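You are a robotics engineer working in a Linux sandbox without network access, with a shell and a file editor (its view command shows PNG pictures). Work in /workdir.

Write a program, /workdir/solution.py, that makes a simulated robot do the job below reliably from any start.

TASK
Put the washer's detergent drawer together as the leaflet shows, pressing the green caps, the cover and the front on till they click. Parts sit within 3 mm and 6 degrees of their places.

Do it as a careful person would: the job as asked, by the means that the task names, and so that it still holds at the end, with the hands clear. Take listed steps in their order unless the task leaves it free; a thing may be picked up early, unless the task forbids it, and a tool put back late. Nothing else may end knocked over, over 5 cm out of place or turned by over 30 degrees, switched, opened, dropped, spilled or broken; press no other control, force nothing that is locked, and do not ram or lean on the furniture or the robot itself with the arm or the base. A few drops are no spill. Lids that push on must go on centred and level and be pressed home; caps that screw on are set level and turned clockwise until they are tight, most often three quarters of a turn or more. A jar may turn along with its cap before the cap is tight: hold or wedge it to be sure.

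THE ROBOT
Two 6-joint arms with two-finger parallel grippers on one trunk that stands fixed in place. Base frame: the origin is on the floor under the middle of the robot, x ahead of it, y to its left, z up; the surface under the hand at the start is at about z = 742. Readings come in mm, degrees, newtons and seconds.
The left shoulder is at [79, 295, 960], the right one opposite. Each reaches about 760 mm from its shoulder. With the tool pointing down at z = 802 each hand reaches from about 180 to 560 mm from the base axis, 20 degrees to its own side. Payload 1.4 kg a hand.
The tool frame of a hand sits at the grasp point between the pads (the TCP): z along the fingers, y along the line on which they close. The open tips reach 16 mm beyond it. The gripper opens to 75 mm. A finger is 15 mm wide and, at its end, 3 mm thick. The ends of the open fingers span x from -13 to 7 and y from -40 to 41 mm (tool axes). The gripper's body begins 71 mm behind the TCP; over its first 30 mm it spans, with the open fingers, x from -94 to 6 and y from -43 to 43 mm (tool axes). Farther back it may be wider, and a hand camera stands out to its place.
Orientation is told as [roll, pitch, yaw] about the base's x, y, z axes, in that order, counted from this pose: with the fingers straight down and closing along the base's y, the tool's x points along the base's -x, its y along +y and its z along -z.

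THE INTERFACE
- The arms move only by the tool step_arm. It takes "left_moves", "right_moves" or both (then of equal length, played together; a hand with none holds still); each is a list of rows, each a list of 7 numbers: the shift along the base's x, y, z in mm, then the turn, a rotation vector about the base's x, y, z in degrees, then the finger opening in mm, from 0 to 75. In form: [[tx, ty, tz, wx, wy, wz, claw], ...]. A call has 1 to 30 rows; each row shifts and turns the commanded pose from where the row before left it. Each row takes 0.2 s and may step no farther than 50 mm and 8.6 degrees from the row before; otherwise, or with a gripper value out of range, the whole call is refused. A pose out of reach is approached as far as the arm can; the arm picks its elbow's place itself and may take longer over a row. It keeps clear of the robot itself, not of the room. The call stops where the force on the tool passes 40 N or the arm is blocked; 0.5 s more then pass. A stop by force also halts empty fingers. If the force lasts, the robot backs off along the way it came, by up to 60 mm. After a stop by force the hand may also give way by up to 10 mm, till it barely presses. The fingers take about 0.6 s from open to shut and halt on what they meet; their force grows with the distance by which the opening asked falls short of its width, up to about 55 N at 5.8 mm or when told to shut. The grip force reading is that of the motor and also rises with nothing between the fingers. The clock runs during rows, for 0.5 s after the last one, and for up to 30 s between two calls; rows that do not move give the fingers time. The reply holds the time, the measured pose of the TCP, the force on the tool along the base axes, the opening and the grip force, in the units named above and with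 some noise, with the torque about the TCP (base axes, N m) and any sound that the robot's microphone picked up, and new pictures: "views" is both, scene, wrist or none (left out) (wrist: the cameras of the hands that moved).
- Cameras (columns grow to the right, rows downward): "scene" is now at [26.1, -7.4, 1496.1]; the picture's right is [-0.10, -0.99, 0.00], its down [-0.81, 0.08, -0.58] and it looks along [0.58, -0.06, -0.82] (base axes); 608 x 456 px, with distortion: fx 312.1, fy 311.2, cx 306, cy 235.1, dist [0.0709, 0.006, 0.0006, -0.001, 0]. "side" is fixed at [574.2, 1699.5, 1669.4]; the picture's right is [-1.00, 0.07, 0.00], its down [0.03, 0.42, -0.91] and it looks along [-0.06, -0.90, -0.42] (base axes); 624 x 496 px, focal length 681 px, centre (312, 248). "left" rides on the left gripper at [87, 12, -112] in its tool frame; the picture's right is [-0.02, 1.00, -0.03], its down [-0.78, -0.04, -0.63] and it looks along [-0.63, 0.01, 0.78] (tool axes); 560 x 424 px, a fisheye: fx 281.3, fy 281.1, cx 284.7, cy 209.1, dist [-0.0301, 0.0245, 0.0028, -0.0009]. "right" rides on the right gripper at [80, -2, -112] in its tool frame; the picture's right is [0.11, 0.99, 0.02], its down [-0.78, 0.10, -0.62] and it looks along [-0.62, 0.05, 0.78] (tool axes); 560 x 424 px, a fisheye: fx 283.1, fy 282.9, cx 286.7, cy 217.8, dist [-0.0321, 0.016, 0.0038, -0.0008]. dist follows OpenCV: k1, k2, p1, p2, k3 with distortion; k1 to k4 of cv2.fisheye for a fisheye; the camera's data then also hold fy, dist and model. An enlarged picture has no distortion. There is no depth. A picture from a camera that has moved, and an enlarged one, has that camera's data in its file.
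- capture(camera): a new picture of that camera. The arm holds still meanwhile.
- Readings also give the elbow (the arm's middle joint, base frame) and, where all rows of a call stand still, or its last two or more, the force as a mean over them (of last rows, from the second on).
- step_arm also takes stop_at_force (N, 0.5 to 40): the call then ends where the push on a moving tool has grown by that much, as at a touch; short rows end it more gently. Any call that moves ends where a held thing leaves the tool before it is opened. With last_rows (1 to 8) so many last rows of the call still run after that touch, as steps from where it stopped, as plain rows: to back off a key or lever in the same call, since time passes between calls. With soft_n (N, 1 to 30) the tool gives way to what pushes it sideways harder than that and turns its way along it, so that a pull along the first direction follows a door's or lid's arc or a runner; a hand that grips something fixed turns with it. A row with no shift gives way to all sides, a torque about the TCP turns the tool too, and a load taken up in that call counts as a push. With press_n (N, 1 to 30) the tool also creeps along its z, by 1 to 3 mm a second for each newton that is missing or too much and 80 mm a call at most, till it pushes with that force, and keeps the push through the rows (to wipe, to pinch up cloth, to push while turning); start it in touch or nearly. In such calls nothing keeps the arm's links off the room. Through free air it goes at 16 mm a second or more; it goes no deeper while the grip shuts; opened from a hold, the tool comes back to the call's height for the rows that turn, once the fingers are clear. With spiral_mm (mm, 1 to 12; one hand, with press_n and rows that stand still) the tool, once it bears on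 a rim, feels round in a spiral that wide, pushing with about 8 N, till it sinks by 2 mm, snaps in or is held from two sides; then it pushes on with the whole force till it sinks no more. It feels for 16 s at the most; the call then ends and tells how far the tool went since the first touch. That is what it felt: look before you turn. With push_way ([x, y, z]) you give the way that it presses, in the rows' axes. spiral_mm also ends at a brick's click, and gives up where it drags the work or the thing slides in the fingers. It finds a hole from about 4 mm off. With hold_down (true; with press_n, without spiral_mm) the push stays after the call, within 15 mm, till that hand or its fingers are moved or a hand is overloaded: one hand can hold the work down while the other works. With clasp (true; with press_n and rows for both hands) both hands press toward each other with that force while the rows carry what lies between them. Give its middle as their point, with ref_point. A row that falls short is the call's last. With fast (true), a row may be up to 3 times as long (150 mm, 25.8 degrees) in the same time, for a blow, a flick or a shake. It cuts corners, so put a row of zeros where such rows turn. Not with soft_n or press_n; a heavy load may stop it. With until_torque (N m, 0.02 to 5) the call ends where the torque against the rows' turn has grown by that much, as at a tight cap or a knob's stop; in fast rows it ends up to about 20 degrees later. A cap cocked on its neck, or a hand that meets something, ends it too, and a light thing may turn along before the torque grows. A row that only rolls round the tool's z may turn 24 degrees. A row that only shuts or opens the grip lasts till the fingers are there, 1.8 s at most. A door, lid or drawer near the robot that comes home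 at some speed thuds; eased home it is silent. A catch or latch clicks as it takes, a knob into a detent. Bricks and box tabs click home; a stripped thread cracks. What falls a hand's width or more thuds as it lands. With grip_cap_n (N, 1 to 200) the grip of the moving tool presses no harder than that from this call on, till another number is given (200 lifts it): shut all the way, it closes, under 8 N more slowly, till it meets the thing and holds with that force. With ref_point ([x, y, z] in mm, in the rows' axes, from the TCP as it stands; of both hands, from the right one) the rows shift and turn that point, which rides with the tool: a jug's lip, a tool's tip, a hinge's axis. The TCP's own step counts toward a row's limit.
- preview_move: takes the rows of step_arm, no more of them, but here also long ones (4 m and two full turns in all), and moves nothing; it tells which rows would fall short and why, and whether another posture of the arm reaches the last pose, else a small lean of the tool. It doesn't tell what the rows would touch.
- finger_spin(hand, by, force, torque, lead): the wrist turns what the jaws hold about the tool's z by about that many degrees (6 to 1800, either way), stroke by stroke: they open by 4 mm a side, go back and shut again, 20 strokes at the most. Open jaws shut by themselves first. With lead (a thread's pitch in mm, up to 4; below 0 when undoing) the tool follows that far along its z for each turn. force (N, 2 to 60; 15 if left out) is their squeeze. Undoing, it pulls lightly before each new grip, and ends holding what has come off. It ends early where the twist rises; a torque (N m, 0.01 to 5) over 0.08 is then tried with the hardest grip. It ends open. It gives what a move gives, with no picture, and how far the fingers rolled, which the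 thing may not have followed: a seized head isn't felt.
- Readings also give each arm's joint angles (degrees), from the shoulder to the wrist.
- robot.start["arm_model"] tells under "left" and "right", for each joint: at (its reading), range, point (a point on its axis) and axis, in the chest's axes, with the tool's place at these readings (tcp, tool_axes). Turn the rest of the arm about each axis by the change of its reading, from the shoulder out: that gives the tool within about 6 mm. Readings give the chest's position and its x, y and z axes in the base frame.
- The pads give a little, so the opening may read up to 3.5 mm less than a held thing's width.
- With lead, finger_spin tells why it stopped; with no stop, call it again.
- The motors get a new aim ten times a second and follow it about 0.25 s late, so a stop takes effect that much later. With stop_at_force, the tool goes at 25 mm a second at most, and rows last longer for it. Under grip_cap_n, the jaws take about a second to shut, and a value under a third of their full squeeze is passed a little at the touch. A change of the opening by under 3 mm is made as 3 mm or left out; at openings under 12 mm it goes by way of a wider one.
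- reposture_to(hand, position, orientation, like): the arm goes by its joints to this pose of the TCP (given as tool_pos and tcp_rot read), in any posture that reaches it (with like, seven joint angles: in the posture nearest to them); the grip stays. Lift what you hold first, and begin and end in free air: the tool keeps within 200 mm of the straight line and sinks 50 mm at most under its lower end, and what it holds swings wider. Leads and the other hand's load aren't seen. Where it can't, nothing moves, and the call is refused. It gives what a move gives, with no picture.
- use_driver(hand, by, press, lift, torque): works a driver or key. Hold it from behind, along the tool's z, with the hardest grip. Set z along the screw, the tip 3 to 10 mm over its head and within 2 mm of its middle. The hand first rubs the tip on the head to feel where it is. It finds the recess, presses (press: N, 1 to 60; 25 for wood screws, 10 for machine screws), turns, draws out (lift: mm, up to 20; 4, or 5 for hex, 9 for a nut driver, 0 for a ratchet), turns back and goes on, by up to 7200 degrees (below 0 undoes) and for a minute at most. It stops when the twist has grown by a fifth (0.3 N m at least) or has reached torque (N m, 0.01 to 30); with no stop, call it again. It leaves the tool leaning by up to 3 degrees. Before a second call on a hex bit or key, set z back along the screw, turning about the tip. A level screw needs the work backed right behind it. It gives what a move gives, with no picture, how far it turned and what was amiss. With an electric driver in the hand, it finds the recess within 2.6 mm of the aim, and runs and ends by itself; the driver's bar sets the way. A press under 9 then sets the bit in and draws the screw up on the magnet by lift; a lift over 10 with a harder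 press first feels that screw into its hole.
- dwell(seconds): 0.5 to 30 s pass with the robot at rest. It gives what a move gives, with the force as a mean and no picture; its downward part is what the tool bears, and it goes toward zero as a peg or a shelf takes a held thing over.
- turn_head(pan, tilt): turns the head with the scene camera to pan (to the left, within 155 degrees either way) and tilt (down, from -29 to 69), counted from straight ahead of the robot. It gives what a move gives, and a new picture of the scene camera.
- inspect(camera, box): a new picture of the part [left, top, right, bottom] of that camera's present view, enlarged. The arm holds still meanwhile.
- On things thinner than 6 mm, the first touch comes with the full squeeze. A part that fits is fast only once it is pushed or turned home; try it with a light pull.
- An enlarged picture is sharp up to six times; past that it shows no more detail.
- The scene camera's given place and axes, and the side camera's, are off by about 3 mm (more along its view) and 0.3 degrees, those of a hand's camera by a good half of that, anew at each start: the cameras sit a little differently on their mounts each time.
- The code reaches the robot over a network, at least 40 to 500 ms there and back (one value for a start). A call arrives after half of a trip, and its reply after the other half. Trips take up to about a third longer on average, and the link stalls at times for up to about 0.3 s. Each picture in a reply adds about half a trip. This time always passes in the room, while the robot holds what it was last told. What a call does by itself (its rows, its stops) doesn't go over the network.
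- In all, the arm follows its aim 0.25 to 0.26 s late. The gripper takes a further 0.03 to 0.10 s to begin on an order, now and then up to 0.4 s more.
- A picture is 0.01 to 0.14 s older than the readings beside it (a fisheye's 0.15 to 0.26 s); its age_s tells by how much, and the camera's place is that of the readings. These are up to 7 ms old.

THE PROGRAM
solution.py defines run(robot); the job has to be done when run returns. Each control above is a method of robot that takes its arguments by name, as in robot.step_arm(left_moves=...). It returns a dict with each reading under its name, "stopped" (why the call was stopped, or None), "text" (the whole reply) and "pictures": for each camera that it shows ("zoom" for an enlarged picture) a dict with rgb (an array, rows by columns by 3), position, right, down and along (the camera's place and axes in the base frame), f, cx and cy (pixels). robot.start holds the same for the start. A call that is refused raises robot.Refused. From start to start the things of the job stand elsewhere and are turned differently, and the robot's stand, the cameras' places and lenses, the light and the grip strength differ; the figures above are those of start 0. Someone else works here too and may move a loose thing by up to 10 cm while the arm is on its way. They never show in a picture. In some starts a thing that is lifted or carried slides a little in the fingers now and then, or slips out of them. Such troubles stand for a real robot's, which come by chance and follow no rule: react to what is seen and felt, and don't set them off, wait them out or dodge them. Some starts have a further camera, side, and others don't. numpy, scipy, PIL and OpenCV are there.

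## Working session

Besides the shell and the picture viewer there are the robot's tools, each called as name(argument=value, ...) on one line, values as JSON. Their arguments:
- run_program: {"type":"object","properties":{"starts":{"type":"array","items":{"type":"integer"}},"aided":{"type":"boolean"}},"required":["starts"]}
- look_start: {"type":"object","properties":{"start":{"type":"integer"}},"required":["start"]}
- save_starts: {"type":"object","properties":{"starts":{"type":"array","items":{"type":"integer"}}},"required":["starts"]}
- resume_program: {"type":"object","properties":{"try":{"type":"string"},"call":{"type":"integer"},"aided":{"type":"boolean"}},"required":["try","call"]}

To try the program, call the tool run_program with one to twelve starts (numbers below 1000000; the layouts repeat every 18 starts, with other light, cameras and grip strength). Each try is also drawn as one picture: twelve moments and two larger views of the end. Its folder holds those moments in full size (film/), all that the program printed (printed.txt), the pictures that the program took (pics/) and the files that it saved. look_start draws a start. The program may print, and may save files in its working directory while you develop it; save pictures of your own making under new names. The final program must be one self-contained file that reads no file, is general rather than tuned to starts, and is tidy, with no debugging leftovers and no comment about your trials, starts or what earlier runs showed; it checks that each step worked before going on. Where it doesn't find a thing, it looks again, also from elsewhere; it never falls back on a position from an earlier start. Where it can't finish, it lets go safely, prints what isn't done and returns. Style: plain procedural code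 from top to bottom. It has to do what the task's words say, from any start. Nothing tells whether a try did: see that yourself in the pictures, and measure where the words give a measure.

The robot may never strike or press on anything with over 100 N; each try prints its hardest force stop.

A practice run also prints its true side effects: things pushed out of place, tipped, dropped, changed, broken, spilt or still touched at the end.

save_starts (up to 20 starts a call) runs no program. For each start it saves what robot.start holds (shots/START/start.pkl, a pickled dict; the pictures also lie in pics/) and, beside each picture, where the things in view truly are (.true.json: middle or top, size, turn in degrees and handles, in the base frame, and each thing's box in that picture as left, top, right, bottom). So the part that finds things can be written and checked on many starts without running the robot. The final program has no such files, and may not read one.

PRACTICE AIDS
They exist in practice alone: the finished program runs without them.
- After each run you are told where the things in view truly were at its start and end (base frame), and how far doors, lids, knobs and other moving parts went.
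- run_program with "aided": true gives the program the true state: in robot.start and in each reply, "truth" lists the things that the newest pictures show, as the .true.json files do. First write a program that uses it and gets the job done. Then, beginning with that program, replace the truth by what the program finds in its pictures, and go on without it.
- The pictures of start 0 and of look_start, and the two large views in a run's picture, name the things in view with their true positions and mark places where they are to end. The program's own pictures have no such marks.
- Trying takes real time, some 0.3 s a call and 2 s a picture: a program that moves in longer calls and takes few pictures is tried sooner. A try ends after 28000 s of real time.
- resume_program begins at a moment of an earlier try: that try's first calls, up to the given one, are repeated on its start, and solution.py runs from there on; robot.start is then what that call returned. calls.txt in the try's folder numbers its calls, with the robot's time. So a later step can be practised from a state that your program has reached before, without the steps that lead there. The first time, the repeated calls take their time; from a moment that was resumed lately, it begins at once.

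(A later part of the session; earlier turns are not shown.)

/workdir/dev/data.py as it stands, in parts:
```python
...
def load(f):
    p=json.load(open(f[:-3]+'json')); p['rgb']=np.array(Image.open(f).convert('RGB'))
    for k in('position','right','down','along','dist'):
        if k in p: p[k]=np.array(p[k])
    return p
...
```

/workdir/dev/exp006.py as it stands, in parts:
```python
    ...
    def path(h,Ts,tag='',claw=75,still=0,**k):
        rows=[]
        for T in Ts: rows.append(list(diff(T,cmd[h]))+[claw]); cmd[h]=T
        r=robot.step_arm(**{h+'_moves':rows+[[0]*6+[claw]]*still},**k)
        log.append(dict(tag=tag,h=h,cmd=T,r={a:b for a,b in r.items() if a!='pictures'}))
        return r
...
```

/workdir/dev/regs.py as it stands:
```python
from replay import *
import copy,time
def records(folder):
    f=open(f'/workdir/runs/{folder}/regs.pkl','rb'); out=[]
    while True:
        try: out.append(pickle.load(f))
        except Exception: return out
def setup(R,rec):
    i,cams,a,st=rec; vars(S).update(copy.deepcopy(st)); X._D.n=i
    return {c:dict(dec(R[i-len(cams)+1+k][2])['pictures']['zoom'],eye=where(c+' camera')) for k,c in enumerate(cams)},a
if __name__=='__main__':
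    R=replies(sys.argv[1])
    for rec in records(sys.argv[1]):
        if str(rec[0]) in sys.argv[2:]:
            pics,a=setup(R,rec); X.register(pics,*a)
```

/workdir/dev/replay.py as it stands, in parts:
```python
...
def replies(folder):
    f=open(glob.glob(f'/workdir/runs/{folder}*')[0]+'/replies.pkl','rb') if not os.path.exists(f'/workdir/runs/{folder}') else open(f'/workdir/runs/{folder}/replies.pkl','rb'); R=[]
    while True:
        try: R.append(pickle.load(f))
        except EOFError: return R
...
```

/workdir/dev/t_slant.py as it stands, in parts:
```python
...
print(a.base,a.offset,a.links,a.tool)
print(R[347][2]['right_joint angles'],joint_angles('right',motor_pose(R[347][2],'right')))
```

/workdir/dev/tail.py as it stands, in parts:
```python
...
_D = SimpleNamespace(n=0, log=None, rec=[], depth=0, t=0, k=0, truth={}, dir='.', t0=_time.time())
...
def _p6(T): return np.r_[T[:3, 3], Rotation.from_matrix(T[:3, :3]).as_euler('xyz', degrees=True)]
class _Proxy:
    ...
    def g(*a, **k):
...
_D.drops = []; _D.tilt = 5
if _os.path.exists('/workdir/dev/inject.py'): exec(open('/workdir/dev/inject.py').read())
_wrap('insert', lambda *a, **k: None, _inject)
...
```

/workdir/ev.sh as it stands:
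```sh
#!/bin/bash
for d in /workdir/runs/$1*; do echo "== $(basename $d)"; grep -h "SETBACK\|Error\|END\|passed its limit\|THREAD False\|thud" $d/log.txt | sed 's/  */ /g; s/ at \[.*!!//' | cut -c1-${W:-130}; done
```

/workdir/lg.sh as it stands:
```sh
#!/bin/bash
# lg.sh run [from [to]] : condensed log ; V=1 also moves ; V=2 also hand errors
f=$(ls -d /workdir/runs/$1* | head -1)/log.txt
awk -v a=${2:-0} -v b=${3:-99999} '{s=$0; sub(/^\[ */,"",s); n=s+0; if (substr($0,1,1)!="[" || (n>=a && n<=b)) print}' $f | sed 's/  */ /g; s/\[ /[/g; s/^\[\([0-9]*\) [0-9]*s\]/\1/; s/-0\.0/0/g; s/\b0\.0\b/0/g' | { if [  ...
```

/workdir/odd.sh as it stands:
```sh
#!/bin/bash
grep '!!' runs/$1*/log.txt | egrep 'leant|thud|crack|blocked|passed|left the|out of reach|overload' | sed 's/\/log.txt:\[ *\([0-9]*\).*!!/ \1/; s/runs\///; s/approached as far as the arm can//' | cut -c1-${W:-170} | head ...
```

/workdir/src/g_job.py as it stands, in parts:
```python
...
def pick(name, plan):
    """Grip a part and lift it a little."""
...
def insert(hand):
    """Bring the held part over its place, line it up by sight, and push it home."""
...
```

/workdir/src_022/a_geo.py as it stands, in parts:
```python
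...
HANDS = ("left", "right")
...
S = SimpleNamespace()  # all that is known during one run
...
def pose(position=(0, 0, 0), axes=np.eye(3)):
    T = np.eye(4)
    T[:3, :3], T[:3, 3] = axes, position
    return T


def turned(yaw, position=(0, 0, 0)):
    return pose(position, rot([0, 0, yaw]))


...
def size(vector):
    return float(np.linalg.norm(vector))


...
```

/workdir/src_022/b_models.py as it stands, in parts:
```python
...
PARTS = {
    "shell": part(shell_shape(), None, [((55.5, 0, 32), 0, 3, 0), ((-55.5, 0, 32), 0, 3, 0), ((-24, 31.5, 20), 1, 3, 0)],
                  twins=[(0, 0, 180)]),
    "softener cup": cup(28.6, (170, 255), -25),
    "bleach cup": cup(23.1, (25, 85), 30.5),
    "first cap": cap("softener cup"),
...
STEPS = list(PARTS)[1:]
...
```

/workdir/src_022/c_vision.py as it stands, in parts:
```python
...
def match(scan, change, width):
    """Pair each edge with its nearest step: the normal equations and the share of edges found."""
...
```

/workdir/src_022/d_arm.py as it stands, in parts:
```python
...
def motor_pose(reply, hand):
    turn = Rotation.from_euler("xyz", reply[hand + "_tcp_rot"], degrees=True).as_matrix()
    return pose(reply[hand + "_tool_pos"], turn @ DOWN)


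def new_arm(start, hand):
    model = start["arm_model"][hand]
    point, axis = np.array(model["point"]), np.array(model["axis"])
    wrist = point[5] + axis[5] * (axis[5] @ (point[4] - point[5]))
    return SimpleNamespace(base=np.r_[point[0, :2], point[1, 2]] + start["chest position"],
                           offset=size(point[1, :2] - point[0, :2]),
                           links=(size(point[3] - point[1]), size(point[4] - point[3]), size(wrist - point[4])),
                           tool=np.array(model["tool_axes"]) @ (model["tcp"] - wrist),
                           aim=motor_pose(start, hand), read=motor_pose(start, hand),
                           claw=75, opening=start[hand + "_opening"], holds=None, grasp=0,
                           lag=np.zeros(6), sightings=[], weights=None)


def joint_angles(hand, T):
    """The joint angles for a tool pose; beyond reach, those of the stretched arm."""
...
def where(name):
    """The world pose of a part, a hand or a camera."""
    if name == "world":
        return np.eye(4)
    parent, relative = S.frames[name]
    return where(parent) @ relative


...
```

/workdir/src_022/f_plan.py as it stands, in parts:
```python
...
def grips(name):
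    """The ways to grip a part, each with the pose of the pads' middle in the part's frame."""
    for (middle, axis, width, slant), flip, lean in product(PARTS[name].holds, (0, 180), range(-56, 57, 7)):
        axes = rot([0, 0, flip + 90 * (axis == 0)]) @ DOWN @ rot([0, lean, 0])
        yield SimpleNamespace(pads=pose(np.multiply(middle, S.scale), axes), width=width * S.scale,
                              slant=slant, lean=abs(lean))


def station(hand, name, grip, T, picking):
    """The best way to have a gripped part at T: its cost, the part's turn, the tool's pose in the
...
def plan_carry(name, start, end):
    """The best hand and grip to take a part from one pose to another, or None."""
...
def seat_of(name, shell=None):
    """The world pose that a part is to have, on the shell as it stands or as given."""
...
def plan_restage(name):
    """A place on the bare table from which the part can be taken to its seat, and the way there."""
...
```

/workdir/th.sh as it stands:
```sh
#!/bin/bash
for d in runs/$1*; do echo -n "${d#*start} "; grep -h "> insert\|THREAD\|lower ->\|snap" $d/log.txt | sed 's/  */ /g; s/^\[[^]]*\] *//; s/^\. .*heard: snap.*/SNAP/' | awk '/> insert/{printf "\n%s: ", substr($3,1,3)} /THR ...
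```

run_program(starts=[66,67,68,69,70,72,75,77,81,83,88,1001])

```text
start 66: the program ran to its end; ended at 720 s after 356 calls; force stops 0; side effects: none; picture: runs/022_start66/film.png
truly, at the start (base frame, mm): detergent drawer shell middle [545.0, 95.0, 765.0], turned 130.0 degrees; softener cup middle [494.0, 265.0, 767.0], turned -73.0 degrees; bleach cup middle [495.0, 349.0, 767.0], turned 43.0 degrees; liquid gate middle [555.0, -227.0, 775.0], turned 98.0 degrees; powder sieve middle [401.0, 246.0, 774.0], turned -175.0 degrees; siphon cap middle [409.0, 340.0, 772.0], turned -62.0 degrees; siphon cap middle [426.0, 299.0, 772.0], turned -20.0 degrees; cup cover middle [494.0, -225.0, 758.0], turned -75.0 degrees; drawer front middle [615.0, -202.0, 777.0], turned -77.0 degrees; green t-shirt middle [469.0, 631.0, 776.0], its own corners (two of the hem, then the upper outer ends) [[389.0, 626.0, 744.0], [462.0, 653.0, 742.0], [499.0, 535.0, 741.0], [402.0, 696.0, 743.0]], the middle of its top edge [568.0, 590.0, 742.0], 17% lying open; grey panel tray middle [550.0, -217.0, 748.0], turned -77.0 degrees; grey cup tray middle [459.0, 306.0, 749.0], turned -91.0 degrees
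truly, at the end (base frame, mm): detergent drawer shell middle [331.0, 6.0, 765.0], turned 45.0 degrees; softener cup middle [271.0, 32.0, 767.0], turned 45.0 degrees; bleach cup middle [310.0, 71.0, 767.0], turned 44.0 degrees; liquid gate middle [351.0, -15.0, 775.0], turned -135.0 degrees; powder sieve middle [373.0, -36.0, 774.0], turned 76.0 degrees; siphon cap middle [303.0, 78.0, 779.0], turned -113.0 degrees; siphon cap middle [264.0, 39.0, 779.0], turned -61.0 degrees; cup cover middle [288.0, 50.0, 796.0], turned 45.0 degrees; drawer front middle [398.0, -62.0, 774.0], turned 44.0 degrees; green t-shirt middle [469.0, 631.0, 776.0], its own corners (two of the hem, then the upper outer ends) [[389.0, 626.0, 744.0], [462.0, 653.0, 742.0], [499.0, 535.0, 741.0], [402.0, 696.0, 743.0]], the middle of its top edge [568.0, 590.0, 742.0], 17% lying open; grey cup tray middle [459.0, 306.0, 749.0], turned -91.0 degrees
calls 356 cpu 141s wall 1137s

start 67: the program ran to its end; ended at 757 s after 348 calls; force stops 0; side effects: none; picture: runs/022_start67/film.png
truly, at the start (base frame, mm): detergent drawer shell middle [529.0, 139.0, 773.0], turned 56.0 degrees; softener cup middle [509.0, 319.0, 775.0], turned -84.0 degrees; bleach cup middle [448.0, 398.0, 775.0], turned -116.0 degrees; liquid gate middle [560.0, -125.0, 783.0], turned 99.0 degrees; powder sieve middle [434.0, 277.0, 782.0], turned -97.0 degrees; siphon cap middle [371.0, 364.0, 780.0], turned -130.0 degrees; siphon cap middle [384.0, 340.0, 780.0], turned 127.0 degrees; cup cover middle [494.0, -117.0, 766.0], turned -74.0 degrees; drawer front middle [588.0, -127.0, 785.0], turned 98.0 degrees; grey cup tray middle [448.0, 347.0, 757.0], turned -67.0 degrees;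 grey panel tray middle [542.0, -128.0, 756.0], turned -81.0 degrees
truly, at the end (base frame, mm): detergent drawer shell middle [334.0, 13.0, 773.0], turned -134.0 degrees; softener cup middle [394.0, -11.0, 775.0], turned -134.0 degrees; bleach cup middle [356.0, -51.0, 775.0], turned -134.0 degrees; liquid gate middle [312.0, 33.0, 783.0], turned -134.0 degrees; powder sieve middle [291.0, 54.0, 782.0], turned -128.0 degrees; siphon cap middle [363.0, -58.0, 787.0], turned 90.0 degrees; siphon cap middle [401.0, -18.0, 787.0], turned 19.0 degrees; cup cover middle [377.0, -29.0, 803.0], turned -134.0 degrees; drawer front middle [265.0, 79.0, 782.0], turned -134.0 degrees; grey cup tray middle [448.0, 347.0, 757.0], turned -67.0 degrees; green t-shirt middle [481.0, 678.0, 784.0], its own corners (two of the hem, then the upper outer ends) [[401.0, 675.0, 752.0], [475.0, 700.0, 750.0], [509.0, 582.0, 749.0], [415.0, 744.0, 751.0]], the middle of its top edge [579.0, 635.0, 750.0], 17% lying open; carousel arm middle [309.0, 667.0, 586.0], turned -85.0 degrees; carousel arm middle [342.0, 670.0, 586.0], turned -85.0 degrees; carousel arm middle [376.0, 673.0, 586.0], turned -85.0 degrees
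calls 348 cpu 159s wall 1156s

start 68: the program ran to its end; ended at 718 s after 349 calls; force stops 0; side effects: none; picture: runs/022_start68/film.png
truly, at the start (base frame, mm): detergent drawer shell middle [528.0, 170.0, 760.0], turned -97.0 degrees; softener cup middle [488.0, 321.0, 762.0], turned -172.0 degrees; bleach cup middle [512.0, 400.0, 762.0], turned 91.0 degrees; liquid gate middle [490.0, -195.0, 770.0], turned 85.0 degrees; powder sieve middle [420.0, 315.0, 769.0], turned 148.0 degrees; siphon cap middle [401.0, 413.0, 767.0], turned 165.0 degrees; siphon cap middle [412.0, 379.0, 767.0], turned -34.0 degrees; cup cover middle [423.0, -181.0, 753.0], turned 91.0 degrees; drawer front middle [554.0, -178.0, 772.0], turned -90.0 degrees; grey cup tray middle [467.0, 353.0, 744.0], turned -87.0 degrees; grey panel tray middle [487.0, -177.0, 743.0], turned -90.0 degrees; green t-shirt middle [513.0, 657.0, 771.0], its own corners (two of the hem, then the upper outer ends) [[433.0, 661.0, 739.0], [509.0, 679.0, 737.0], [532.0, 558.0, 736.0], [453.0, 729.0, 738.0]], the middle of its top edge [607.0, 605.0, 737.0], 17% lying open
truly, at the end (base frame, mm): detergent drawer shell middle [321.0, 41.0, 760.0], turned 44.0 degrees; softener cup middle [261.0, 67.0, 762.0], turned 45.0 degrees; bleach cup middle [300.0, 105.0, 762.0], turned 45.0 degrees; liquid gate middle [342.0, 20.0, 770.0], turned 45.0 degrees; powder sieve middle [363.0, -2.0, 769.0], turned 106.0 degrees; siphon cap middle [293.0, 112.0, 774.0], turned 113.0 degrees; siphon cap middle [254.0, 74.0, 774.0], turned -87.0 degrees; cup cover middle [278.0, 84.0, 791.0], turned 45.0 degrees; drawer front middle [388.0, -28.0, 769.0], turned 45.0 degrees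; grey cup tray middle [467.0, 353.0, 744.0], turned -87.0 degrees; green t-shirt middle [513.0, 657.0, 771.0], its own corners (two of the hem, then the upper outer ends) [[433.0, 661.0, 739.0], [509.0, 679.0, 737.0], [532.0, 558.0, 736.0], [453.0, 729.0, 738.0]], the middle of its top edge [607.0, 605.0, 737.0], 17% lying open
calls 349 cpu 163s wall 1179s

start 69: the program ran to its end; ended at 663 s after 355 calls; force stops 0; side effects: none; picture: runs/022_start69/film.png
truly, at the start (base frame, mm): detergent drawer shell middle [535.0, -12.0, 766.0], turned 13.0 degrees; softener cup middle [511.0, 212.0, 768.0], turned 149.0 degrees; bleach cup middle [535.0, 287.0, 768.0], turned 138.0 degrees; liquid gate middle [517.0, -279.0, 776.0], turned 107.0 degrees; powder sieve middle [432.0, 197.0, 775.0], turned 85.0 degrees; siphon cap middle [449.0, 287.0, 772.0], turned 38.0 degrees; siphon cap middle [442.0, 238.0, 772.0], turned -100.0 degrees; cup cover middle [447.0, -282.0, 759.0], turned 78.0 degrees; drawer front middle [564.0, -281.0, 777.0], turned -92.0 degrees; grey cup tray middle [487.0, 241.0, 751.0], turned -94.0 degrees; grey panel tray middle [500.0, -278.0, 750.0], turned -92.0 degrees
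truly, at the end (base frame, mm): detergent drawer shell middle [332.0, 8.0, 766.0], turned 45.0 degrees; softener cup middle [274.0, 31.0, 768.0], turned 45.0 degrees; bleach cup middle [312.0, 69.0, 768.0], turned 45.0 degrees; liquid gate middle [353.0, -13.0, 776.0], turned -134.0 degrees; powder sieve middle [373.0, -33.0, 775.0], turned 114.0 degrees; siphon cap middle [267.0, 38.0, 779.0], turned -12.0 degrees; siphon cap middle [305.0, 76.0, 779.0], turned -120.0 degrees; cup cover middle [291.0, 49.0, 796.0], turned 45.0 degrees; drawer front middle [398.0, -58.0, 775.0], turned 45.0 degrees
calls 355 cpu 148s wall 1100s

start 70: the program ran to its end; ended at 749 s after 362 calls; force stops 0; side effects: none; picture: runs/022_start70/film.png
truly, at the start (base frame, mm): detergent drawer shell middle [500.0, -53.0, 756.0], turned 133.0 degrees; softener cup middle [542.0, 156.0, 758.0], turned 72.0 degrees; bleach cup middle [564.0, 243.0, 758.0], turned 40.0 degrees; liquid gate middle [522.0, -354.0, 766.0], turned 105.0 degrees; powder sieve middle [478.0, 172.0, 765.0], turned 109.0 degrees; siphon cap middle [486.0, 275.0, 762.0], turned 62.0 degrees; siphon cap middle [462.0, 237.0, 762.0], turned 41.0 degrees; cup cover middle [453.0, -348.0, 748.0], turned 108.0 degrees; drawer front middle [569.0, -341.0, 768.0], turned -75.0 degrees; green t-shirt middle [585.0, 506.0, 766.0], its own corners (two of the hem, then the upper outer ends) [[505.0, 516.0, 734.0], [582.0, 529.0, 733.0], [596.0, 406.0, 732.0], [531.0, 582.0, 734.0]], the middle of its top edge [674.0, 447.0, 733.0], 17% lying open; grey panel tray middle [505.0, -358.0, 739.0], turned -75.0 degrees; carousel arm middle [390.0, 499.0, 570.0], turned -94.0 degrees;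 carousel arm middle [425.0, 496.0, 570.0], turned -94.0 degrees; carousel arm middle [460.0, 494.0, 570.0], turned -94.0 degrees; carousel arm middle [495.0, 491.0, 570.0], turned -94.0 degrees; carousel arm middle [529.0, 489.0, 570.0], turned -94.0 degrees
truly, at the end (base frame, mm): detergent drawer shell middle [342.0, 0.0, 756.0], turned -136.0 degrees; softener cup middle [401.0, -26.0, 758.0], turned -136.0 degrees; bleach cup middle [362.0, -64.0, 758.0], turned -136.0 degrees; liquid gate middle [321.0, 22.0, 766.0], turned -136.0 degrees; powder sieve middle [301.0, 42.0, 765.0], turned 72.0 degrees; siphon cap middle [369.0, -71.0, 769.0], turned -63.0 degrees; siphon cap middle [408.0, -33.0, 769.0], turned 92.0 degrees; cup cover middle [383.0, -43.0, 786.0], turned -136.0 degrees; drawer front middle [276.0, 68.0, 765.0], turned -136.0 degrees; carousel arm middle [390.0, 499.0, 570.0], turned -94.0 degrees; grey panel tray middle [504.0, -359.0, 739.0], turned -75.0 degrees
calls 362 cpu 132s wall 1133s

start 72: the program ran to its end; ended at 856 s after 386 calls; force stops 0; side effects: none; picture: runs/022_start72/film.png
truly, at the start (base frame, mm): detergent drawer shell middle [538.0, -44.0, 766.0], turned 30.0 degrees; softener cup middle [568.0, 173.0, 768.0], turned -103.0 degrees; bleach cup middle [562.0, 258.0, 768.0], turned 11.0 degrees; liquid gate middle [553.0, -319.0, 776.0], turned 126.0 degrees; powder sieve middle [496.0, 151.0, 775.0], turned 165.0 degrees; siphon cap middle [489.0, 261.0, 773.0], turned -180.0 degrees; siphon cap middle [474.0, 238.0, 773.0], turned 101.0 degrees; cup cover middle [504.0, -352.0, 759.0], turned 126.0 degrees; drawer front middle [597.0, -296.0, 778.0], turned -54.0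 degrees; green t-shirt middle [577.0, 506.0, 777.0], its own corners (two of the hem, then the upper outer ends) [[497.0, 507.0, 745.0], [572.0, 529.0, 743.0], [599.0, 409.0, 743.0], [514.0, 576.0, 745.0]], the middle of its top edge [672.0, 458.0, 744.0], 17% lying open; grey panel tray middle [558.0, -322.0, 750.0], turned -53.0 degrees; grey cup tray middle [542.0, 215.0, 751.0], turned -87.0 degrees
truly, at the end (base frame, mm): detergent drawer shell middle [340.0, 5.0, 766.0], turned 45.0 degrees; softener cup middle [281.0, 29.0, 768.0], turned 45.0 degrees; bleach cup middle [320.0, 68.0, 768.0], turned 45.0 degrees; liquid gate middle [361.0, -16.0, 776.0], turned -135.0 degrees; powder sieve middle [382.0, -37.0, 775.0], turned 96.0 degrees; siphon cap middle [313.0, 75.0, 780.0], turned 137.0 degrees; siphon cap middle [274.0, 36.0, 780.0], turned 4.0 degrees; cup cover middle [298.0, 47.0, 797.0], turned 45.0 degrees; drawer front middle [407.0, -63.0, 775.0], turned 45.0 degrees; green t-shirt middle [577.0, 506.0, 777.0], its own corners (two of the hem, then the upper outer ends) [[497.0, 507.0, 745.0], [572.0, 529.0, 743.0], [599.0, 409.0, 743.0], [514.0, 576.0, 745.0]], the middle of its top edge [672.0, 458.0, 744.0], 17% lying open
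calls 386 cpu 159s wall 1254s

start 75: the program ran to its end; ended at 739 s after 379 calls; force stops 0; side effects: none; picture: runs/022_start75/film.png
truly, at the start (base frame, mm): detergent drawer shell middle [607.0, -43.0, 766.0], turned -99.0 degrees; softener cup middle [510.0, 246.0, 768.0], turned 85.0 degrees; bleach cup middle [556.0, 309.0, 768.0], turned -122.0 degrees; liquid gate middle [565.0, -257.0, 776.0], turned -61.0 degrees; powder sieve middle [443.0, 260.0, 775.0], turned 31.0 degrees; siphon cap middle [474.0, 362.0, 773.0], turned 141.0 degrees; siphon cap middle [463.0, 296.0, 773.0], turned -51.0 degrees; cup cover middle [522.0, -284.0, 759.0], turned -69.0 degrees; drawer front middle [633.0, -268.0, 778.0], turned -82.0 degrees; green t-shirt middle [583.0, 598.0, 777.0], its own corners (two of the hem, then the upper outer ends) [[503.0, 600.0, 745.0], [578.0, 620.0, 744.0], [605.0, 500.0, 743.0], [521.0, 668.0, 745.0]], the middle of its top edge [679.0, 549.0, 744.0], 17% lying open; grey panel tray middle [569.0, -277.0, 750.0], turned -82.0 degrees; grey cup tray middle [507.0, 275.0, 751.0], turned -110.0 degrees
truly, at the end (base frame, mm): detergent drawer shell middle [358.0, -4.0, 766.0], turned -134.0 degrees; softener cup middle [417.0, -27.0, 768.0], turned -134.0 degrees; bleach cup middle [380.0, -65.0, 768.0], turned -134.0 degrees; liquid gate middle [338.0, 16.0, 776.0], turned 46.0 degrees; powder sieve middle [317.0, 36.0, 775.0], turned -4.0 degrees; siphon cap middle [387.0, -72.0, 779.0], turned 2.0 degrees; siphon cap middle [424.0, -34.0, 779.0], turned -178.0 degrees; cup cover middle [400.0, -44.0, 796.0], turned -134.0 degrees; drawer front middle [292.0, 60.0, 775.0], turned -134.0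 degrees
calls 379 cpu 161s wall 1155s

start 77: the program ran to its end; ended at 702 s after 346 calls; force stops 0; side effects: none; picture: runs/022_start77/film.png
truly, at the start (base frame, mm): detergent drawer shell middle [538.0, 49.0, 760.0], turned -180.0 degrees; softener cup middle [510.0, 285.0, 762.0], turned -169.0 degrees; bleach cup middle [491.0, 354.0, 762.0], turned -81.0 degrees; liquid gate middle [537.0, -191.0, 769.0], turned 81.0 degrees; powder sieve middle [451.0, 257.0, 768.0], turned -14.0 degrees; siphon cap middle [427.0, 337.0, 766.0], turned -82.0 degrees; siphon cap middle [429.0, 296.0, 766.0], turned -133.0 degrees; cup cover middle [446.0, -174.0, 752.0], turned 84.0 degrees; drawer front middle [568.0, -197.0, 771.0], turned -92.0 degrees; grey panel tray middle [504.0, -195.0, 743.0], turned -92.0 degrees; green t-shirt middle [549.0, 604.0, 771.0], its own corners (two of the hem, then the upper outer ends) [[469.0, 608.0, 739.0], [544.0, 626.0, 737.0], [567.0, 505.0, 737.0], [489.0, 676.0, 739.0]], the middle of its top edge [642.0, 551.0, 737.0], 17% lying open; grey cup tray middle [484.0, 312.0, 744.0], turned -76.0 degrees
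truly, at the end (base frame, mm): detergent drawer shell middle [337.0, 17.0, 760.0], turned 46.0 degrees; softener cup middle [279.0, 40.0, 762.0], turned 46.0 degrees; bleach cup middle [316.0, 78.0, 762.0], turned 46.0 degrees; liquid gate middle [358.0, -3.0, 769.0], turned 47.0 degrees; powder sieve middle [379.0, -22.0, 768.0], turned -47.0 degrees; siphon cap middle [272.0, 46.0, 773.0], turned -139.0 degrees; siphon cap middle [309.0, 85.0, 773.0], turned -166.0 degrees; cup cover middle [296.0, 57.0, 789.0], turned 46.0 degrees; drawer front middle [404.0, -46.0, 768.0], turned 46.0 degrees; green t-shirt middle [549.0, 604.0, 771.0], its own corners (two of the hem, then the upper outer ends) [[469.0, 608.0, 739.0], [544.0, 626.0, 737.0], [567.0, 505.0, 737.0], [489.0, 676.0, 739.0]], the middle of its top edge [642.0, 551.0, 737.0], 17% lying open; grey cup tray middle [484.0, 312.0, 744.0], turned -76.0 degrees
calls 346 cpu 165s wall 1142s

start 81: the program ran to its end; ended at 772 s after 376 calls; force stops 0; side effects: none; picture: runs/022_start81/film.png
truly, at the start (base frame, mm): detergent drawer shell middle [518.0, -97.0, 770.0], turned -7.0 degrees; softener cup middle [538.0, 125.0, 772.0], turned 168.0 degrees; bleach cup middle [552.0, 205.0, 772.0], turned -173.0 degrees; liquid gate middle [460.0, -352.0, 779.0], turned 86.0 degrees; powder sieve middle [473.0, 141.0, 779.0], turned 72.0 degrees; siphon cap middle [487.0, 225.0, 776.0], turned -47.0 degrees; siphon cap middle [494.0, 194.0, 776.0], turned -178.0 degrees; cup cover middle [391.0, -365.0, 763.0], turned 78.0 degrees; drawer front middle [506.0, -355.0, 781.0], turned -94.0 degrees; grey panel tray middle [443.0, -350.0, 754.0], turned -94.0 degrees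; green t-shirt middle [606.0, 503.0, 782.0], its own corners (two of the hem, then the upper outer ends) [[528.0, 517.0, 750.0], [605.0, 526.0, 748.0], [612.0, 403.0, 747.0], [556.0, 582.0, 749.0]], the middle of its top edge [693.0, 440.0, 748.0], 17% lying open; grey cup tray middle [517.0, 184.0, 755.0], turned -105.0 degrees
truly, at the end (base frame, mm): detergent drawer shell middle [332.0, 1.0, 770.0], turned 45.0 degrees; softener cup middle [274.0, 25.0, 772.0], turned 46.0 degrees; bleach cup middle [311.0, 62.0, 772.0], turned 46.0 degrees; liquid gate middle [352.0, -18.0, 779.0], turned -134.0 degrees; powder sieve middle [373.0, -39.0, 779.0], turned -9.0 degrees; siphon cap middle [304.0, 69.0, 783.0], turned -83.0 degrees; siphon cap middle [268.0, 31.0, 783.0], turned 166.0 degrees; cup cover middle [291.0, 42.0, 799.0], turned 46.0 degrees; drawer front middle [397.0, -63.0, 779.0], turned 46.0 degrees; grey panel tray middle [440.0, -350.0, 754.0], turned -95.0 degrees
calls 376 cpu 183s wall 1215s

start 83: the program ran to its end; ended at 794 s after 367 calls; force stops 0; side effects: none; picture: runs/022_start83/film.png
truly, at the start (base frame, mm): detergent drawer shell middle [454.0, 86.0, 757.0], turned 144.0 degrees; softener cup middle [526.0, 249.0, 759.0], turned -143.0 degrees; bleach cup middle [566.0, 324.0, 759.0], turned -154.0 degrees; liquid gate middle [505.0, -183.0, 767.0], turned 31.0 degrees; powder sieve middle [457.0, 278.0, 766.0], turned -97.0 degrees; siphon cap middle [490.0, 352.0, 764.0], turned -102.0 degrees; siphon cap middle [476.0, 326.0, 764.0], turned -69.0 degrees; cup cover middle [489.0, -122.0, 750.0], turned -167.0 degrees; drawer front middle [530.0, -224.0, 769.0], turned -149.0 degrees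; grey cup tray middle [515.0, 298.0, 742.0], turned -106.0 degrees; grey panel tray middle [496.0, -169.0, 741.0], turned -149.0 degrees
truly, at the end (base frame, mm): detergent drawer shell middle [342.0, -5.0, 757.0], turned -135.0 degrees; softener cup middle [400.0, -30.0, 759.0], turned -135.0 degrees; bleach cup middle [363.0, -67.0, 759.0], turned -135.0 degrees; liquid gate middle [322.0, 15.0, 767.0], turned 45.0 degrees; powder sieve middle [301.0, 36.0, 766.0], turned -129.0 degrees; siphon cap middle [370.0, -74.0, 771.0], turned 120.0 degrees; siphon cap middle [407.0, -36.0, 771.0], turned -74.0 degrees; cup cover middle [383.0, -47.0, 787.0], turned -135.0 degrees; drawer front middle [276.0, 61.0, 766.0], turned -135.0 degrees
calls 367 cpu 170s wall 1221s

start 88: the program ran to its end; ended at 700 s after 352 calls; force stops 0; side effects: none; picture: runs/022_start88/film.png
truly, at the start (base frame, mm): detergent drawer shell middle [500.0, -53.0, 756.0], turned 133.0 degrees; softener cup middle [542.0, 156.0, 758.0], turned 72.0 degrees; bleach cup middle [564.0, 243.0, 758.0], turned 40.0 degrees; liquid gate middle [522.0, -354.0, 766.0], turned 105.0 degrees; powder sieve middle [478.0, 172.0, 765.0], turned 109.0 degrees; siphon cap middle [486.0, 275.0, 762.0], turned 62.0 degrees; siphon cap middle [462.0, 237.0, 762.0], turned 41.0 degrees; cup cover middle [453.0, -348.0, 748.0], turned 108.0 degrees; drawer front middle [569.0, -341.0, 768.0], turned -75.0 degrees; green t-shirt middle [585.0, 506.0, 766.0], its own corners (two of the hem, then the upper outer ends) [[505.0, 516.0, 734.0], [582.0, 529.0, 733.0], [596.0, 406.0, 732.0], [531.0, 582.0, 734.0]], the middle of its top edge [674.0, 447.0, 733.0], 17%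 lying open; grey panel tray middle [505.0, -358.0, 739.0], turned -75.0 degrees; grey arm tray middle [477.0, 493.0, 549.0], turned -94.0 degrees
truly, at the end (base frame, mm): detergent drawer shell middle [345.0, 6.0, 756.0], turned -136.0 degrees; softener cup middle [404.0, -20.0, 758.0], turned -136.0 degrees; bleach cup middle [365.0, -58.0, 758.0], turned -136.0 degrees; liquid gate middle [324.0, 27.0, 766.0], turned -136.0 degrees; powder sieve middle [303.0, 49.0, 765.0], turned 88.0 degrees; siphon cap middle [372.0, -65.0, 769.0], turned -65.0 degrees; siphon cap middle [411.0, -27.0, 769.0], turned 93.0 degrees; cup cover middle [386.0, -37.0, 786.0], turned -135.0 degrees; drawer front middle [278.0, 74.0, 765.0], turned -135.0 degrees; grey panel tray middle [504.0, -359.0, 739.0], turned -75.0 degrees
calls 352 cpu 135s wall 1074s

start 1001: the program ran to its end; ended at 855 s after 378 calls; force stops 0; side effects: none; picture: runs/022_start1001/film.png
truly, at the start (base frame, mm): detergent drawer shell middle [454.0, 86.0, 757.0], turned 144.0 degrees; softener cup middle [526.0, 249.0, 759.0], turned -143.0 degrees; bleach cup middle [566.0, 324.0, 759.0], turned -154.0 degrees; liquid gate middle [505.0, -183.0, 767.0], turned 31.0 degrees; powder sieve middle [457.0, 278.0, 766.0], turned -97.0 degrees; siphon cap middle [490.0, 352.0, 764.0], turned -102.0 degrees; siphon cap middle [476.0, 326.0, 764.0], turned -69.0 degrees; cup cover middle [489.0, -122.0, 750.0], turned -167.0 degrees; drawer front middle [530.0, -224.0, 769.0], turned -149.0 degrees; grey panel tray middle [496.0, -169.0, 741.0], turned -149.0 degrees
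truly, at the end (base frame, mm): detergent drawer shell middle [336.0, 1.0, 757.0], turned -137.0 degrees; softener cup middle [393.0, -25.0, 759.0], turned -137.0 degrees; bleach cup middle [355.0, -62.0, 759.0], turned -137.0 degrees; liquid gate middle [317.0, 22.0, 767.0], turned 43.0 degrees; powder sieve middle [296.0, 43.0, 766.0], turned -144.0 degrees; siphon cap middle [362.0, -69.0, 771.0], turned 118.0 degrees; siphon cap middle [400.0, -32.0, 771.0], turned -83.0 degrees; cup cover middle [376.0, -42.0, 787.0], turned -136.0 degrees; drawer front middle [272.0, 68.0, 766.0], turned -137.0 degrees
calls 378 cpu 155s wall 1274s
```

```bash
cd /workdir && rm -rf src_022 && cp -r src src_022 && ./ev.sh 022 | grep -v END; ./th.sh 022; ./odd.sh 022
```

```text
== 022_start1001
[330 732s] SETBACK pick the fingers missed the front
== 022_start66
[285 561s] SETBACK drive the right hand did not arrive
== 022_start67
== 022_start68
== 022_start69
== 022_start70
== 022_start72
[ 82 235s] SETBACK fit_part the softener cup had to be set down for a new grip
== 022_start75
[ 52 137s] SETBACK drive the shell slipped out of the fingers
== 022_start77
== 022_start81
[101 278s] THREAD False 16 [ 1.0 -1.0 3.8 -0.2] [ 0.3 -0.8 2.2 -0.2] [ 0.9 -0.6 0.9 0.0] [ 1.2 -1.6 0.7 -0.0] [ 0.6 -1.9 0.6 -0.0]
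== 022_start83
[ 40 137s] SETBACK pick the shell is not where it was expected
== 022_start88
1001 |sof: T7 0.3 |ble: T4 1.1 |fir: T7 0.7 * -0.7 |sec: T6 -0.1 * -1.6 |cov: T4 2.9 * 0.3 |sie: T4 0.5 |gat: T7 0.6 |fro: T11 * 0.8 
66 |sof: T4 0.2 |ble: T6 0.8 |fir: T6 1.8 * 2.0 |sec: T5 * 0.7 |cov: T5 * -0.2 |sie: T4 0.7 |gat: |gat: T4 0.3 |fro: T14 * -0.7 
67 |sof: T4 0.9 |ble: T5 0.8 |fir: T4 * 0.0 |sec: T4 -0.0 * -0.4 |cov: T5 * 0.0 |sie: T6 0.9 |gat: T4 0.4 |fro: T6 * -2.2 
68 |sof: T5 0.8 |ble: T4 -0.4 |fir: T4 0.9 * -0.4 |sec: T8 * 1.5 |cov: T4 * 0.4 |sie: T4 0.3 |gat: T6 1.3 |fro: T12 * -0.3 
69 |sof: T6 0.7 |ble: T6 0.8 |fir: T4 2.0 * 2.1 |sec: T5 * 1.3 |cov: T6 1.8 * 0.6 |sie: T7 0.7 |gat: T4 1.0 |fro: T7 * 0.1 
70 |sof: T6 0.4 |ble: T4 1.3 |fir: T6 2.2 * -1.2 |sec: T4 0.0 * -1.1 |cov: T6 2.5 * 1.1 |sie: T4 1.3 |gat: T4 1.3 |fro: T10 * -0.6 
72 |sof: T4 0.9 |ble: T4 0.3 |fir: T5 1.7 * 1.0 |sec: T4 3.4 * 1.4 |cov: T4 * 1.0 |sie: T4 1.0 |gat: T8 0.8 |fro: T12 * -0.2 
75 |sof: T5 -0.2 |ble: T4 1.2 |fir: T7 * 0.0 |sec: T8 22.0 * 3.7 |cov: T4 * 0.1 |sie: T4 0.3 |gat: T4 0.5 |fro: T5 * -0.3 
77 |sof: T5 0.4 |ble: T4 0.4 |fir: T4 * 1.3 |sec: T4 * -0.4 |cov: T4 2.8 * 0.6 |sie: T4 0.8 |gat: T5 0.3 |fro: T4 * 0.1 
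81 |sof: F16 T8 1.7 |ble: T4 1.0 |fir: T6 * 0.7 |sec: T4 2.7 * 3.3 |cov: T4 * 0.6 |sie: T8 1.0 |gat: T4 0.2 |fro: T4 * 0.8 
83 |sof: T4 0.9 |ble: T4 0.6 |fir: T11 0.1 * -1.2 |sec: T7 0.9 2.2 * -1.5 |cov: T4 1.8 * 0.2 |sie: T4 1.1 |gat: T4 1.0 |fro: T7 * 0.1 
88 |sof: T5 0.7 |ble: T4 1.4 |fir: T6 1.3 * -1.3 |sec: T6 * 1.1 |cov: T5 * 0.9 |sie: T5 0.3 |gat: T6 2.4 |fro: T5 * -2.0 
022_start66 285 right hand out of reach, : row 6 (row 6: joint 4 at its end (1 is at the shoulder); short by 5.0 mm and 0.0 degrees)
022_start75 52 stopped in row 10 (right hand): the held thing left the tool; the commanded pose is now the measured one
```

```bash
cd /workdir && V=1 W=200 ./lg.sh 022_start75 48 58 | grep -v "^.. shell"; echo; V=1 W=260 ./lg.sh 022_start66 279 290 | grep -v "moved"; echo; V=1 W=200 ./lg.sh 022_start1001 316 332; echo; W=400 ./lg.sh 022_start81 76 112 | grep -v "REG"
```

```text
48 . r 2 [-0.3 0 -4.5] at [594.9 -92.6 784.4] F [2.1 -0.1 -0.5] o 11.0 0.1 
49 . r 4 [0 0 0] at [594.6 -92.3 784.3] F [-2.9 -0.9 0] o 2.4 53.5 {'grip_cap_n': 200} 
50 . r 6 [0.2 0.3 25.0] at [586.8 -95.2 791.2] F [-2.3 -1.8 -2.0] o 2.4 53.9 
51 REG ['right'] {'shell': 0.78} (0.6s)
51 > set_down shell 30
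52 . r 17 [-270.6 58.2 -0.3] at [422.2 -22.1 811.8] F [0.3 -1.1 0.5] o 0 41.8 !! stopped in row 10 (right hand): the held thing left the tool; the commanded pose is now the measured one
52 SETBACK drive the shell slipped out of the fingers
52 > let_go
53 . r 30 [-230.9 -496.7 137.5] at [191.2 -520.4 948.9] F [2.2 -2.6 1.0] o 0 41.4 
54 . r 6 [-39.6 -2.0 0.6] at [151.9 -522.6 949.8] F [0.5 -1.2 0.2] o 0 41.5 
54 > locate shell
55 CONFIRM shell scene [] [0.31, 0.34, 0.31, 0.34] [436.4 24.4 775.0 -2.9 1.3 63.9] 0.952 o055_shell.jpg (0.6s)
58 search shell 1 (16.7s)

279 . r 2 [-0.4 -0.3 -5.6] at [552.8 -224.6 801.4] F [2.7 -0.3 0.3] o 10.7 0 
280 . r 4 [0 0 0] at [552.1 -224.4 801.1] F [2.1 0.2 1.5] o 2.2 52.8 {'grip_cap_n': 200} 
281 . r 7 [-0.4 0.2 27.0] at [549.4 -225.2 821.0] F [11.6 0.8 -1.3] o 2.2 52.6 
282 REG ['right'] {'gate': 0.87} (0.1s)
282 > insert gate
283 . l 30 [-77.2 509.0 112.8] at [299.1 480.4 949.7] F [2.6 0.7 -0.5] o 24.6 0 
284 . l 13 [-147.0 34.3 -1.9] at [153.3 515.3 948.3] F [0.3 1.6 0.8] o 24.6 0 
285 . r 30 [-190.8 205.5 62.0] at [551.8 -226.8 886.1] F [9.0 1.4 1.1] o 2.2 53.0 !! right hand out of reach, approached as far as the arm can: row 6 (row 6: joint 4 at its end (1 is at the shoulder); short by 5.0 mm and 0 degrees)
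285 SETBACK drive the right hand did not arrive
285 > locate shell
286 . r 21 [-226.4 -75.8 1.3] at [324.7 -303.8 885.0] F [2.6 1.1 0.5] o 2.2 52.9 
287 CONFIRM shell scene [] [0.83, 0.42, 0.83, 0.41] [329.5 4.5 741.5 -0.1 0.1 44.4] 0.998 o287_shell.jpg (0.6s)
287 > fit_part gate
287 > insert gate
288 . r 15 [33.4 282.3 -9.8] at [359.6 -22.0 878.7] F [1.0 -0.6 0.3] o 2.2 52.9 
288 plan_watch (array([244.4, 76.2, 930.8]), array([-53.6, -30.1, 137.3, 21.1, -6.8, -5.3])) (0.8s)
289 . l 29 [101.6 -435.1 -26.3] at [255.0 81.7 922.4] F [0.5 -0.9 1.4] o 75.0 0.1 

316 . r 19 [0 0.8 -68.2] at [314.5 35.2 799.4] F [0.7 0.5 -0.6] o 1.8 57.0 {'stop_at_force': 14} !! stopped in row 19 (right hand)
316 lower -> 0.6338318049663485
316 > release right 13
317 . r 4 [0 0 0] at [314.6 35.5 796.9] F [-1.3 -1.4 0.9] o 12.9 0.1 {'grip_cap_n': 200} 
318 . r 7 [-0.1 0 32.6] at [315.3 36.0 825.2] F [1.5 1.1 -1.4] o 12.9 0.1 
320 REG ['left', 'right'] {'shell': 0.78, 'gate': 0.8} (1.7s)
320 shell [339.1 -0.4 733.2 0 0 -137.2] moved [-0.6 -0.7 0 0 0 0.2]
320 gate [319.9 21.0 736.9 0.3 0.1 -137.6] moved [0.2 0 -0.8 0 -0.4 0.1] VS SEAT [-0.5 0.1 -0.2 0.4 0.2 -0.4]
320 > fit_part front
320 PLAN right cost 13 lean 0 w 8 pick 9/28 put 4/18 end [275.5 68.1 734.2 0 0 -137.2]
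320 > pick front
321 . r 16 [217.1 -255.8 9.2] at [533.4 -217.7 840.0] F [-12.8 -3.0 -1.6] o 74.7 0 
322 REG ['right'] {'front': 0.84} (0.1s)
322 front [533.9 -227.5 736.4 0.1 -0.1 -148.7] moved [0.4 -0.6 -0.2 -0.1 0.2 -0.2]
323 . r 2 [-0.9 -4.2 -2.2] at [532.7 -221.9 838.9] F [-4.8 -1.3 -0.2] o 39.6 0.2 
324 REG ['right'] {'front': 0.82} (0.1s)
324 front [533.9 -227.4 736.4 0.2 0 -148.6] moved [0.1 0 0 0 -0.1 0.1]
325 . r 2 [-0.9 -0.4 -5.1] at [531.7 -223.1 834.1] F [-4.2 -0.2 -1.0] o 27.6 0.1 
326 . r 2 [-0.2 0.2 -7.3] at [531.1 -223.2 825.5] F [0.8 1.3 0.3] o 27.6 0 
327 . r 3 [0.2 0.4 -11.3] at [532.2 -222.5 816.1] F [-0.9 1.2 0.4] o 27.6 0 
328 . r 2 [-0.4 0 -6.9] at [529.7 -223.4 803.5] F [2.9 1.0 0.2] o 27.6 0.1 
329 . r 4 [0 0 0] at [530.6 -224.1 804.4] F [-3.0 -0.3 -0.7] o 13.2 57.0 {'grip_cap_n': 200} 
330 . r 4 [0 0 0] at [531.8 -223.5 806.2] F [-2.3 -0.5 0.2] o 28.2 0 {'grip_cap_n': 200} 
330 SETBACK pick the fingers missed the front
330 > locate shell
331 . l 30 [-50.1 321.6 -4.0] at [153.9 517.3 948.3] F [-0.1 -1.1 -0.8] o 75.0 0 
332 . l 1 [0 0 0] at [153.9 517.3 948.3] F [-0.6 -1.9 0.2] o 75.0 0.1 

76 plan_watch (array([161.0, -150.0, 951.8]), array([33.4, -34.0, 124.0, 75.1, -37.6, -66.5])) (0.7s)
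80 shell [344.7 -4.3 749.9 -0.3 0.1 44.9] moved [-0.2 0.2 0.1 -0.1 0 -0.1]
80 softener cup [290.3 18.3 834.4 -0.4 0.1 45.3] moved [0.2 0 -0.7 -0.2 -0.2 -0.5] VS SEAT [0.9 -3.0 81.3 -0.1 0.1 0.3]
85 shell [344.5 -4.3 749.9 -0.4 0.1 45.0] moved [-0.1 0 -0.1 0 -0.1 0.1]
85 softener cup [289.5 19.7 794.2 -1.1 -0.2 45.5] moved [0.5 1.0 -0.6 -1.3 0.2 -0.3] VS SEAT [1.6 -1.4 41.2 -0.8 -0.2 0.4]
101 THREAD False 16 [1.0 -1.0 3.8 -0.2] [0.3 -0.8 2.2 -0.2] [0.9 -0.6 0.9 0] [1.2 -1.6 0.7 0] [0.6 -1.9 0.6 0] [0.1 -0.2 1.0 0] [0.8 0 0.2 0.3] [-0.3 -1.2 0.4 0.3] [-1.4 -0.4 0.7 -0.6] [-0.5 -0.7 0.5 -0.2] [-1.0 -1.1 0.7 0.7] [0.4 -0.2 0.2 0.3] [2.1 -1.1 0.7 -0.3] [-1.2 -1.9 0.3 0.2]
105 shell [344.8 -4.3 749.9 -0.3 0.1 45.0] moved [0.3 -0.1 0.1 0 0 0]
105 softener cup [284.7 18.0 795.3 -0.1 0.7 44.6] moved [-0.7 -0.2 0.6 0.2 -0.5 0.2] VS SEAT [-3.2 1.1 42.2 0.2 0.6 -0.5]
```

```bash
cd /workdir && cat > dev/t_mc.py <<'E'
from regs import *
import glob,re,inspect
X._D.log=open('/dev/null','w'); rng=np.random.default_rng(int(sys.argv[1]))
X.free_table=lambda n:(lambda p:100)
fos=sorted(glob.glob('/workdir/runs/020_*')+glob.glob('/workdir/runs/022_*'))[int(sys.argv[1])%2::2]
n_=0
for fo in fos*int(sys.argv[2]):
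    n=[int(re.match(r'\[ *(\d+)',l).group(1)) for l in open(fo+'/log.txt') if '> fit_part softener' in l][0]
    vars(S).update(pickle.load(open(f'{fo}/state{n}.pkl','rb')),fallen=set()); n_+=1
    for group in (STEPS[:4]+['sieve'],['cover','gate','front']):
        c=np.mean([where(m)[:3,3] for m in group],0)
        G=turned(rng.normal(0,18),c+[rng.normal(10,18),rng.normal(0,25),0])@pose(-c)
        for m in group:
            S.frames[m]='world',G@where(m)@turned(rng.uniform(0,360) if 'cup' in m else rng.choice([0,180]))
    for name in STEPS:
        p=plan_carry(name,where(name),seat_of(name)); note=None
        if not p:
            try: p=X.plan_restage(name); note=None if 'cup' in name else 'restage'
            except Setback: note='NONE'
        elif abs(p.pick.slant)>26 or p.grip.lean>35: note=f'slant {p.pick.slant} lean {p.grip.lean}'
        if note: print(fo[-2:],name,note,X._p6(where(name))[[0,1,5]],'reach %.0f'%min(size((where(name)[:3,3]-a.base)[:2]) for a in S.arms.values()),'shell yaw %.0f'%X._p6(where('shell'))[5],flush=True)
        S.frames[name]='world',seat_of(name)
print(n_)
E
cd dev; (timeout 560 python3 t_mc.py 0 5 > /tmp/p1.txt & timeout 560 python3 t_mc.py 1 5 > /tmp/p2.txt; wait); cat /tmp/p1.txt /tmp/p2.txt | tr -s ' ' | sort -k2,3 | head -70; python3 - <<'E'
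import sys; sys.path.insert(0,'/workdir/dev')
from regs import *
R=replies('022_start66'); r=R[285][2]; print(r['right_joint angles'], R[0][2]['arm_model']['right']['range'])
S.arms={h:new_arm(R[0][2],h) for h in HANDS}; print(joint_angles('right',motor_pose(r,'right')))
E
```

```text
60
60
71 bleach cup slant 0 lean 42 [665.1 182.6 20.7] reach 616 shell yaw -135
71 bleach cup slant 0 lean 56 [ 633.8 83.4 -150.8] reach 613 shell yaw -135
58 front NONE [ 637.0 -272.8 -147.9] reach 578 shell yaw -135
01 front restage [ 566.8 -263.1 20.4] reach 508 shell yaw -135
49 front restage [ 607.2 -112.4 -32.3] reach 579 shell yaw -135
49 front restage [ 608.1 -144.2 55.6] reach 570 shell yaw -135
50 front restage [ 550.5 -211.2 -115.0] reach 499 shell yaw 45
54 front restage [ 582.8 -293.3 139.6] reach 523 shell yaw 45
54 front restage [ 595.2 -291.1 141.2] reach 535 shell yaw 45
83 front restage [ 532.6 -248.1 36.2] reach 475 shell yaw -135
83 front restage [ 555.4 -213.5 21.8] reach 503 shell yaw -135
88 front restage [ 593.2 -370.6 -57.7] reach 538 shell yaw -136
50 front slant 34 lean 7 [ 542.1 -158.0 -110.5] reach 503 shell yaw 45
58 front slant -28 lean 0 [ 673.0 -203.4 100.8] reach 621 shell yaw -135
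58 front slant 34 lean 7 [ 683.9 -202.2 -102.7] reach 632 shell yaw -135
62 front slant 30 lean 0 [ 652.9 -149.8 87.3] reach 612 shell yaw 46
64 front slant 28 lean 0 [595.8 -67.1 90.1] reach 584 shell yaw 45
64 front slant 30 lean 0 [595.4 -48.8 89.6] reach 591 shell yaw 45
64 front slant 30 lean 0 [603.0 -24.3 103.6] reach 609 shell yaw 45
71 softener cup slant 0 lean 42 [ 672.1 106.9 -124.6] reach 642 shell yaw -135
[3.6, 63.8, 0.0, 28.6, 88.4, 90.4, 82.8] [[-148.0, 173.0], [-88.0, 118.0], [0.0, 0.0], [2.0, 175.0], [-88.0, 88.0], [2.0, 178.0], [-118.0, 118.0]]
[  3.6  63.7  14.9 102.1   0.4  82.8]
```

```bash
cd /workdir && cat > dev/t_mc2.py <<'E'
from regs import *
import glob,re,inspect
X._D.log=open('/dev/null','w')
fo='/workdir/runs/020_start58'
n=[int(re.match(r'\[ *(\d+)',l).group(1)) for l in open(fo+'/log.txt') if '> fit_part softener' in l][0]
for name in sys.argv[1:]:
  vars(S).update(pickle.load(open(f'{fo}/state{n}.pkl','rb')),fallen=set())
  for m in STEPS:
    if m!=name and m!=PARTS[name].on: del S.frames[m]
  side=-1 if name in ('front','gate','cover') else 1
  for x in (560,600,640,670,700):
    out=[]
    for yaw in range(0,180,15):
        T=turned(yaw,(x,240*side if name!='shell' else 0,S.table+2)); S.frames[name]='world',T
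        w=[(p.cost,g.lean,p.slant) for g in grips(name) for h in HANDS for p in [station(h,name,g,T,True)] if p]
        out.append('%2d/%-3d'%min(w)[1:] if w else ' ---  ')
    print(name,x,*out,flush=True)
E
cd dev; python3 t_mc2.py front gate cover "bleach cup" shell
```

```text
front 560 14/0   14/0   14/0   14/0   14/0   14/0    0/0    0/0   14/0   14/0   14/0   14/0  
front 600 21/0   21/0   21/0   21/0   28/0   21/0    0/-8   0/8   21/0   28/0   21/0   21/0  
front 640 28/0   28/0   35/0   35/0   42/0   56/4    7/-16 21/14  56/-2  42/0   35/0   28/0  
front 670 35/0   35/0   42/0   42/0   56/0   56/10  56/20  56/-18 56/-8  49/0   42/0   35/0  
front 700 42/0   42/0   49/0   56/0   56/6   56/16   0/-30 56/-22 56/-14 56/-4  49/0   49/0  
gate 560 14/0   14/0   14/0   14/0   14/0   14/0    0/0    0/0   14/0   14/0   14/0   14/0  
gate 600 21/0   21/0   21/0   21/0   28/0   21/0    0/-8  14/6   21/0   28/0   21/0   21/0  
gate 640 28/0   28/0   28/0   35/0   42/0   56/4    7/-16 21/14  56/-2  42/0   35/0   28/0  
gate 670 35/0   35/0   42/0   42/0   56/0   56/10  14/-22 49/-18 56/-6  49/0   42/0   35/0  
gate 700 42/0   42/0   49/0   56/0   56/6   56/16  56/26  56/-24 56/-14 56/-4  49/0   42/0  
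cover 560  0/0    0/0    7/0    7/0   14/0   14/0   14/0   14/0    7/0    7/0    7/0    7/0  
cover 600  ---    ---   21/0   28/0   21/0   21/0   21/0   21/0   21/0   21/0   21/0   21/0  
cover 640  ---    ---   56/0   42/0   35/0   28/0   28/0   28/0   28/0   35/0   42/0    ---  
cover 670  ---    ---    ---   49/0   42/0   35/0   35/0   35/0   35/0   42/0   49/0    ---  
cover 700  ---    ---    ---    ---   49/0   42/0   42/0   42/0   42/0   49/0    ---    ---  
bleach cup 560  0/0   14/0   14/0   14/0    0/0   14/0    0/0   14/0   14/0   14/0    0/0   14/0  
bleach cup 600 21/0   28/0   28/0   28/0   28/0   21/0   21/0   28/0   28/0   28/0   28/0   21/0  
bleach cup 640 35/0   35/0   35/0   42/0   35/0   35/0   35/0   35/0   35/0   42/0   35/0   35/0  
bleach cup 670 42/0   42/0   49/0   49/0   42/0   42/0   42/0   42/0   42/0   49/0   42/0   42/0  
bleach cup 700 49/0   49/0   56/0   56/0   49/0   49/0   49/0   49/0   56/0   56/0   49/0   49/0  
shell 560 21/0    7/0   21/0   14/0   21/0   21/0   21/0   28/0   28/0   28/0   21/0   21/0  
shell 600 35/0   35/0   28/0   28/0   28/0   35/0   35/0   35/0   35/0   35/0   35/0   35/0  
shell 640 56/0   49/0   35/0   35/0   49/0   42/0   42/0   42/0   42/0   42/0   42/0   49/0  
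shell 670  ---   56/0   56/0   56/0   56/0   49/0   49/0   49/0   49/0   49/0   49/0   56/0  
shell 700  ---    ---    ---    ---    ---   56/0   56/0   56/0   56/0   56/0   56/0    ---  
```

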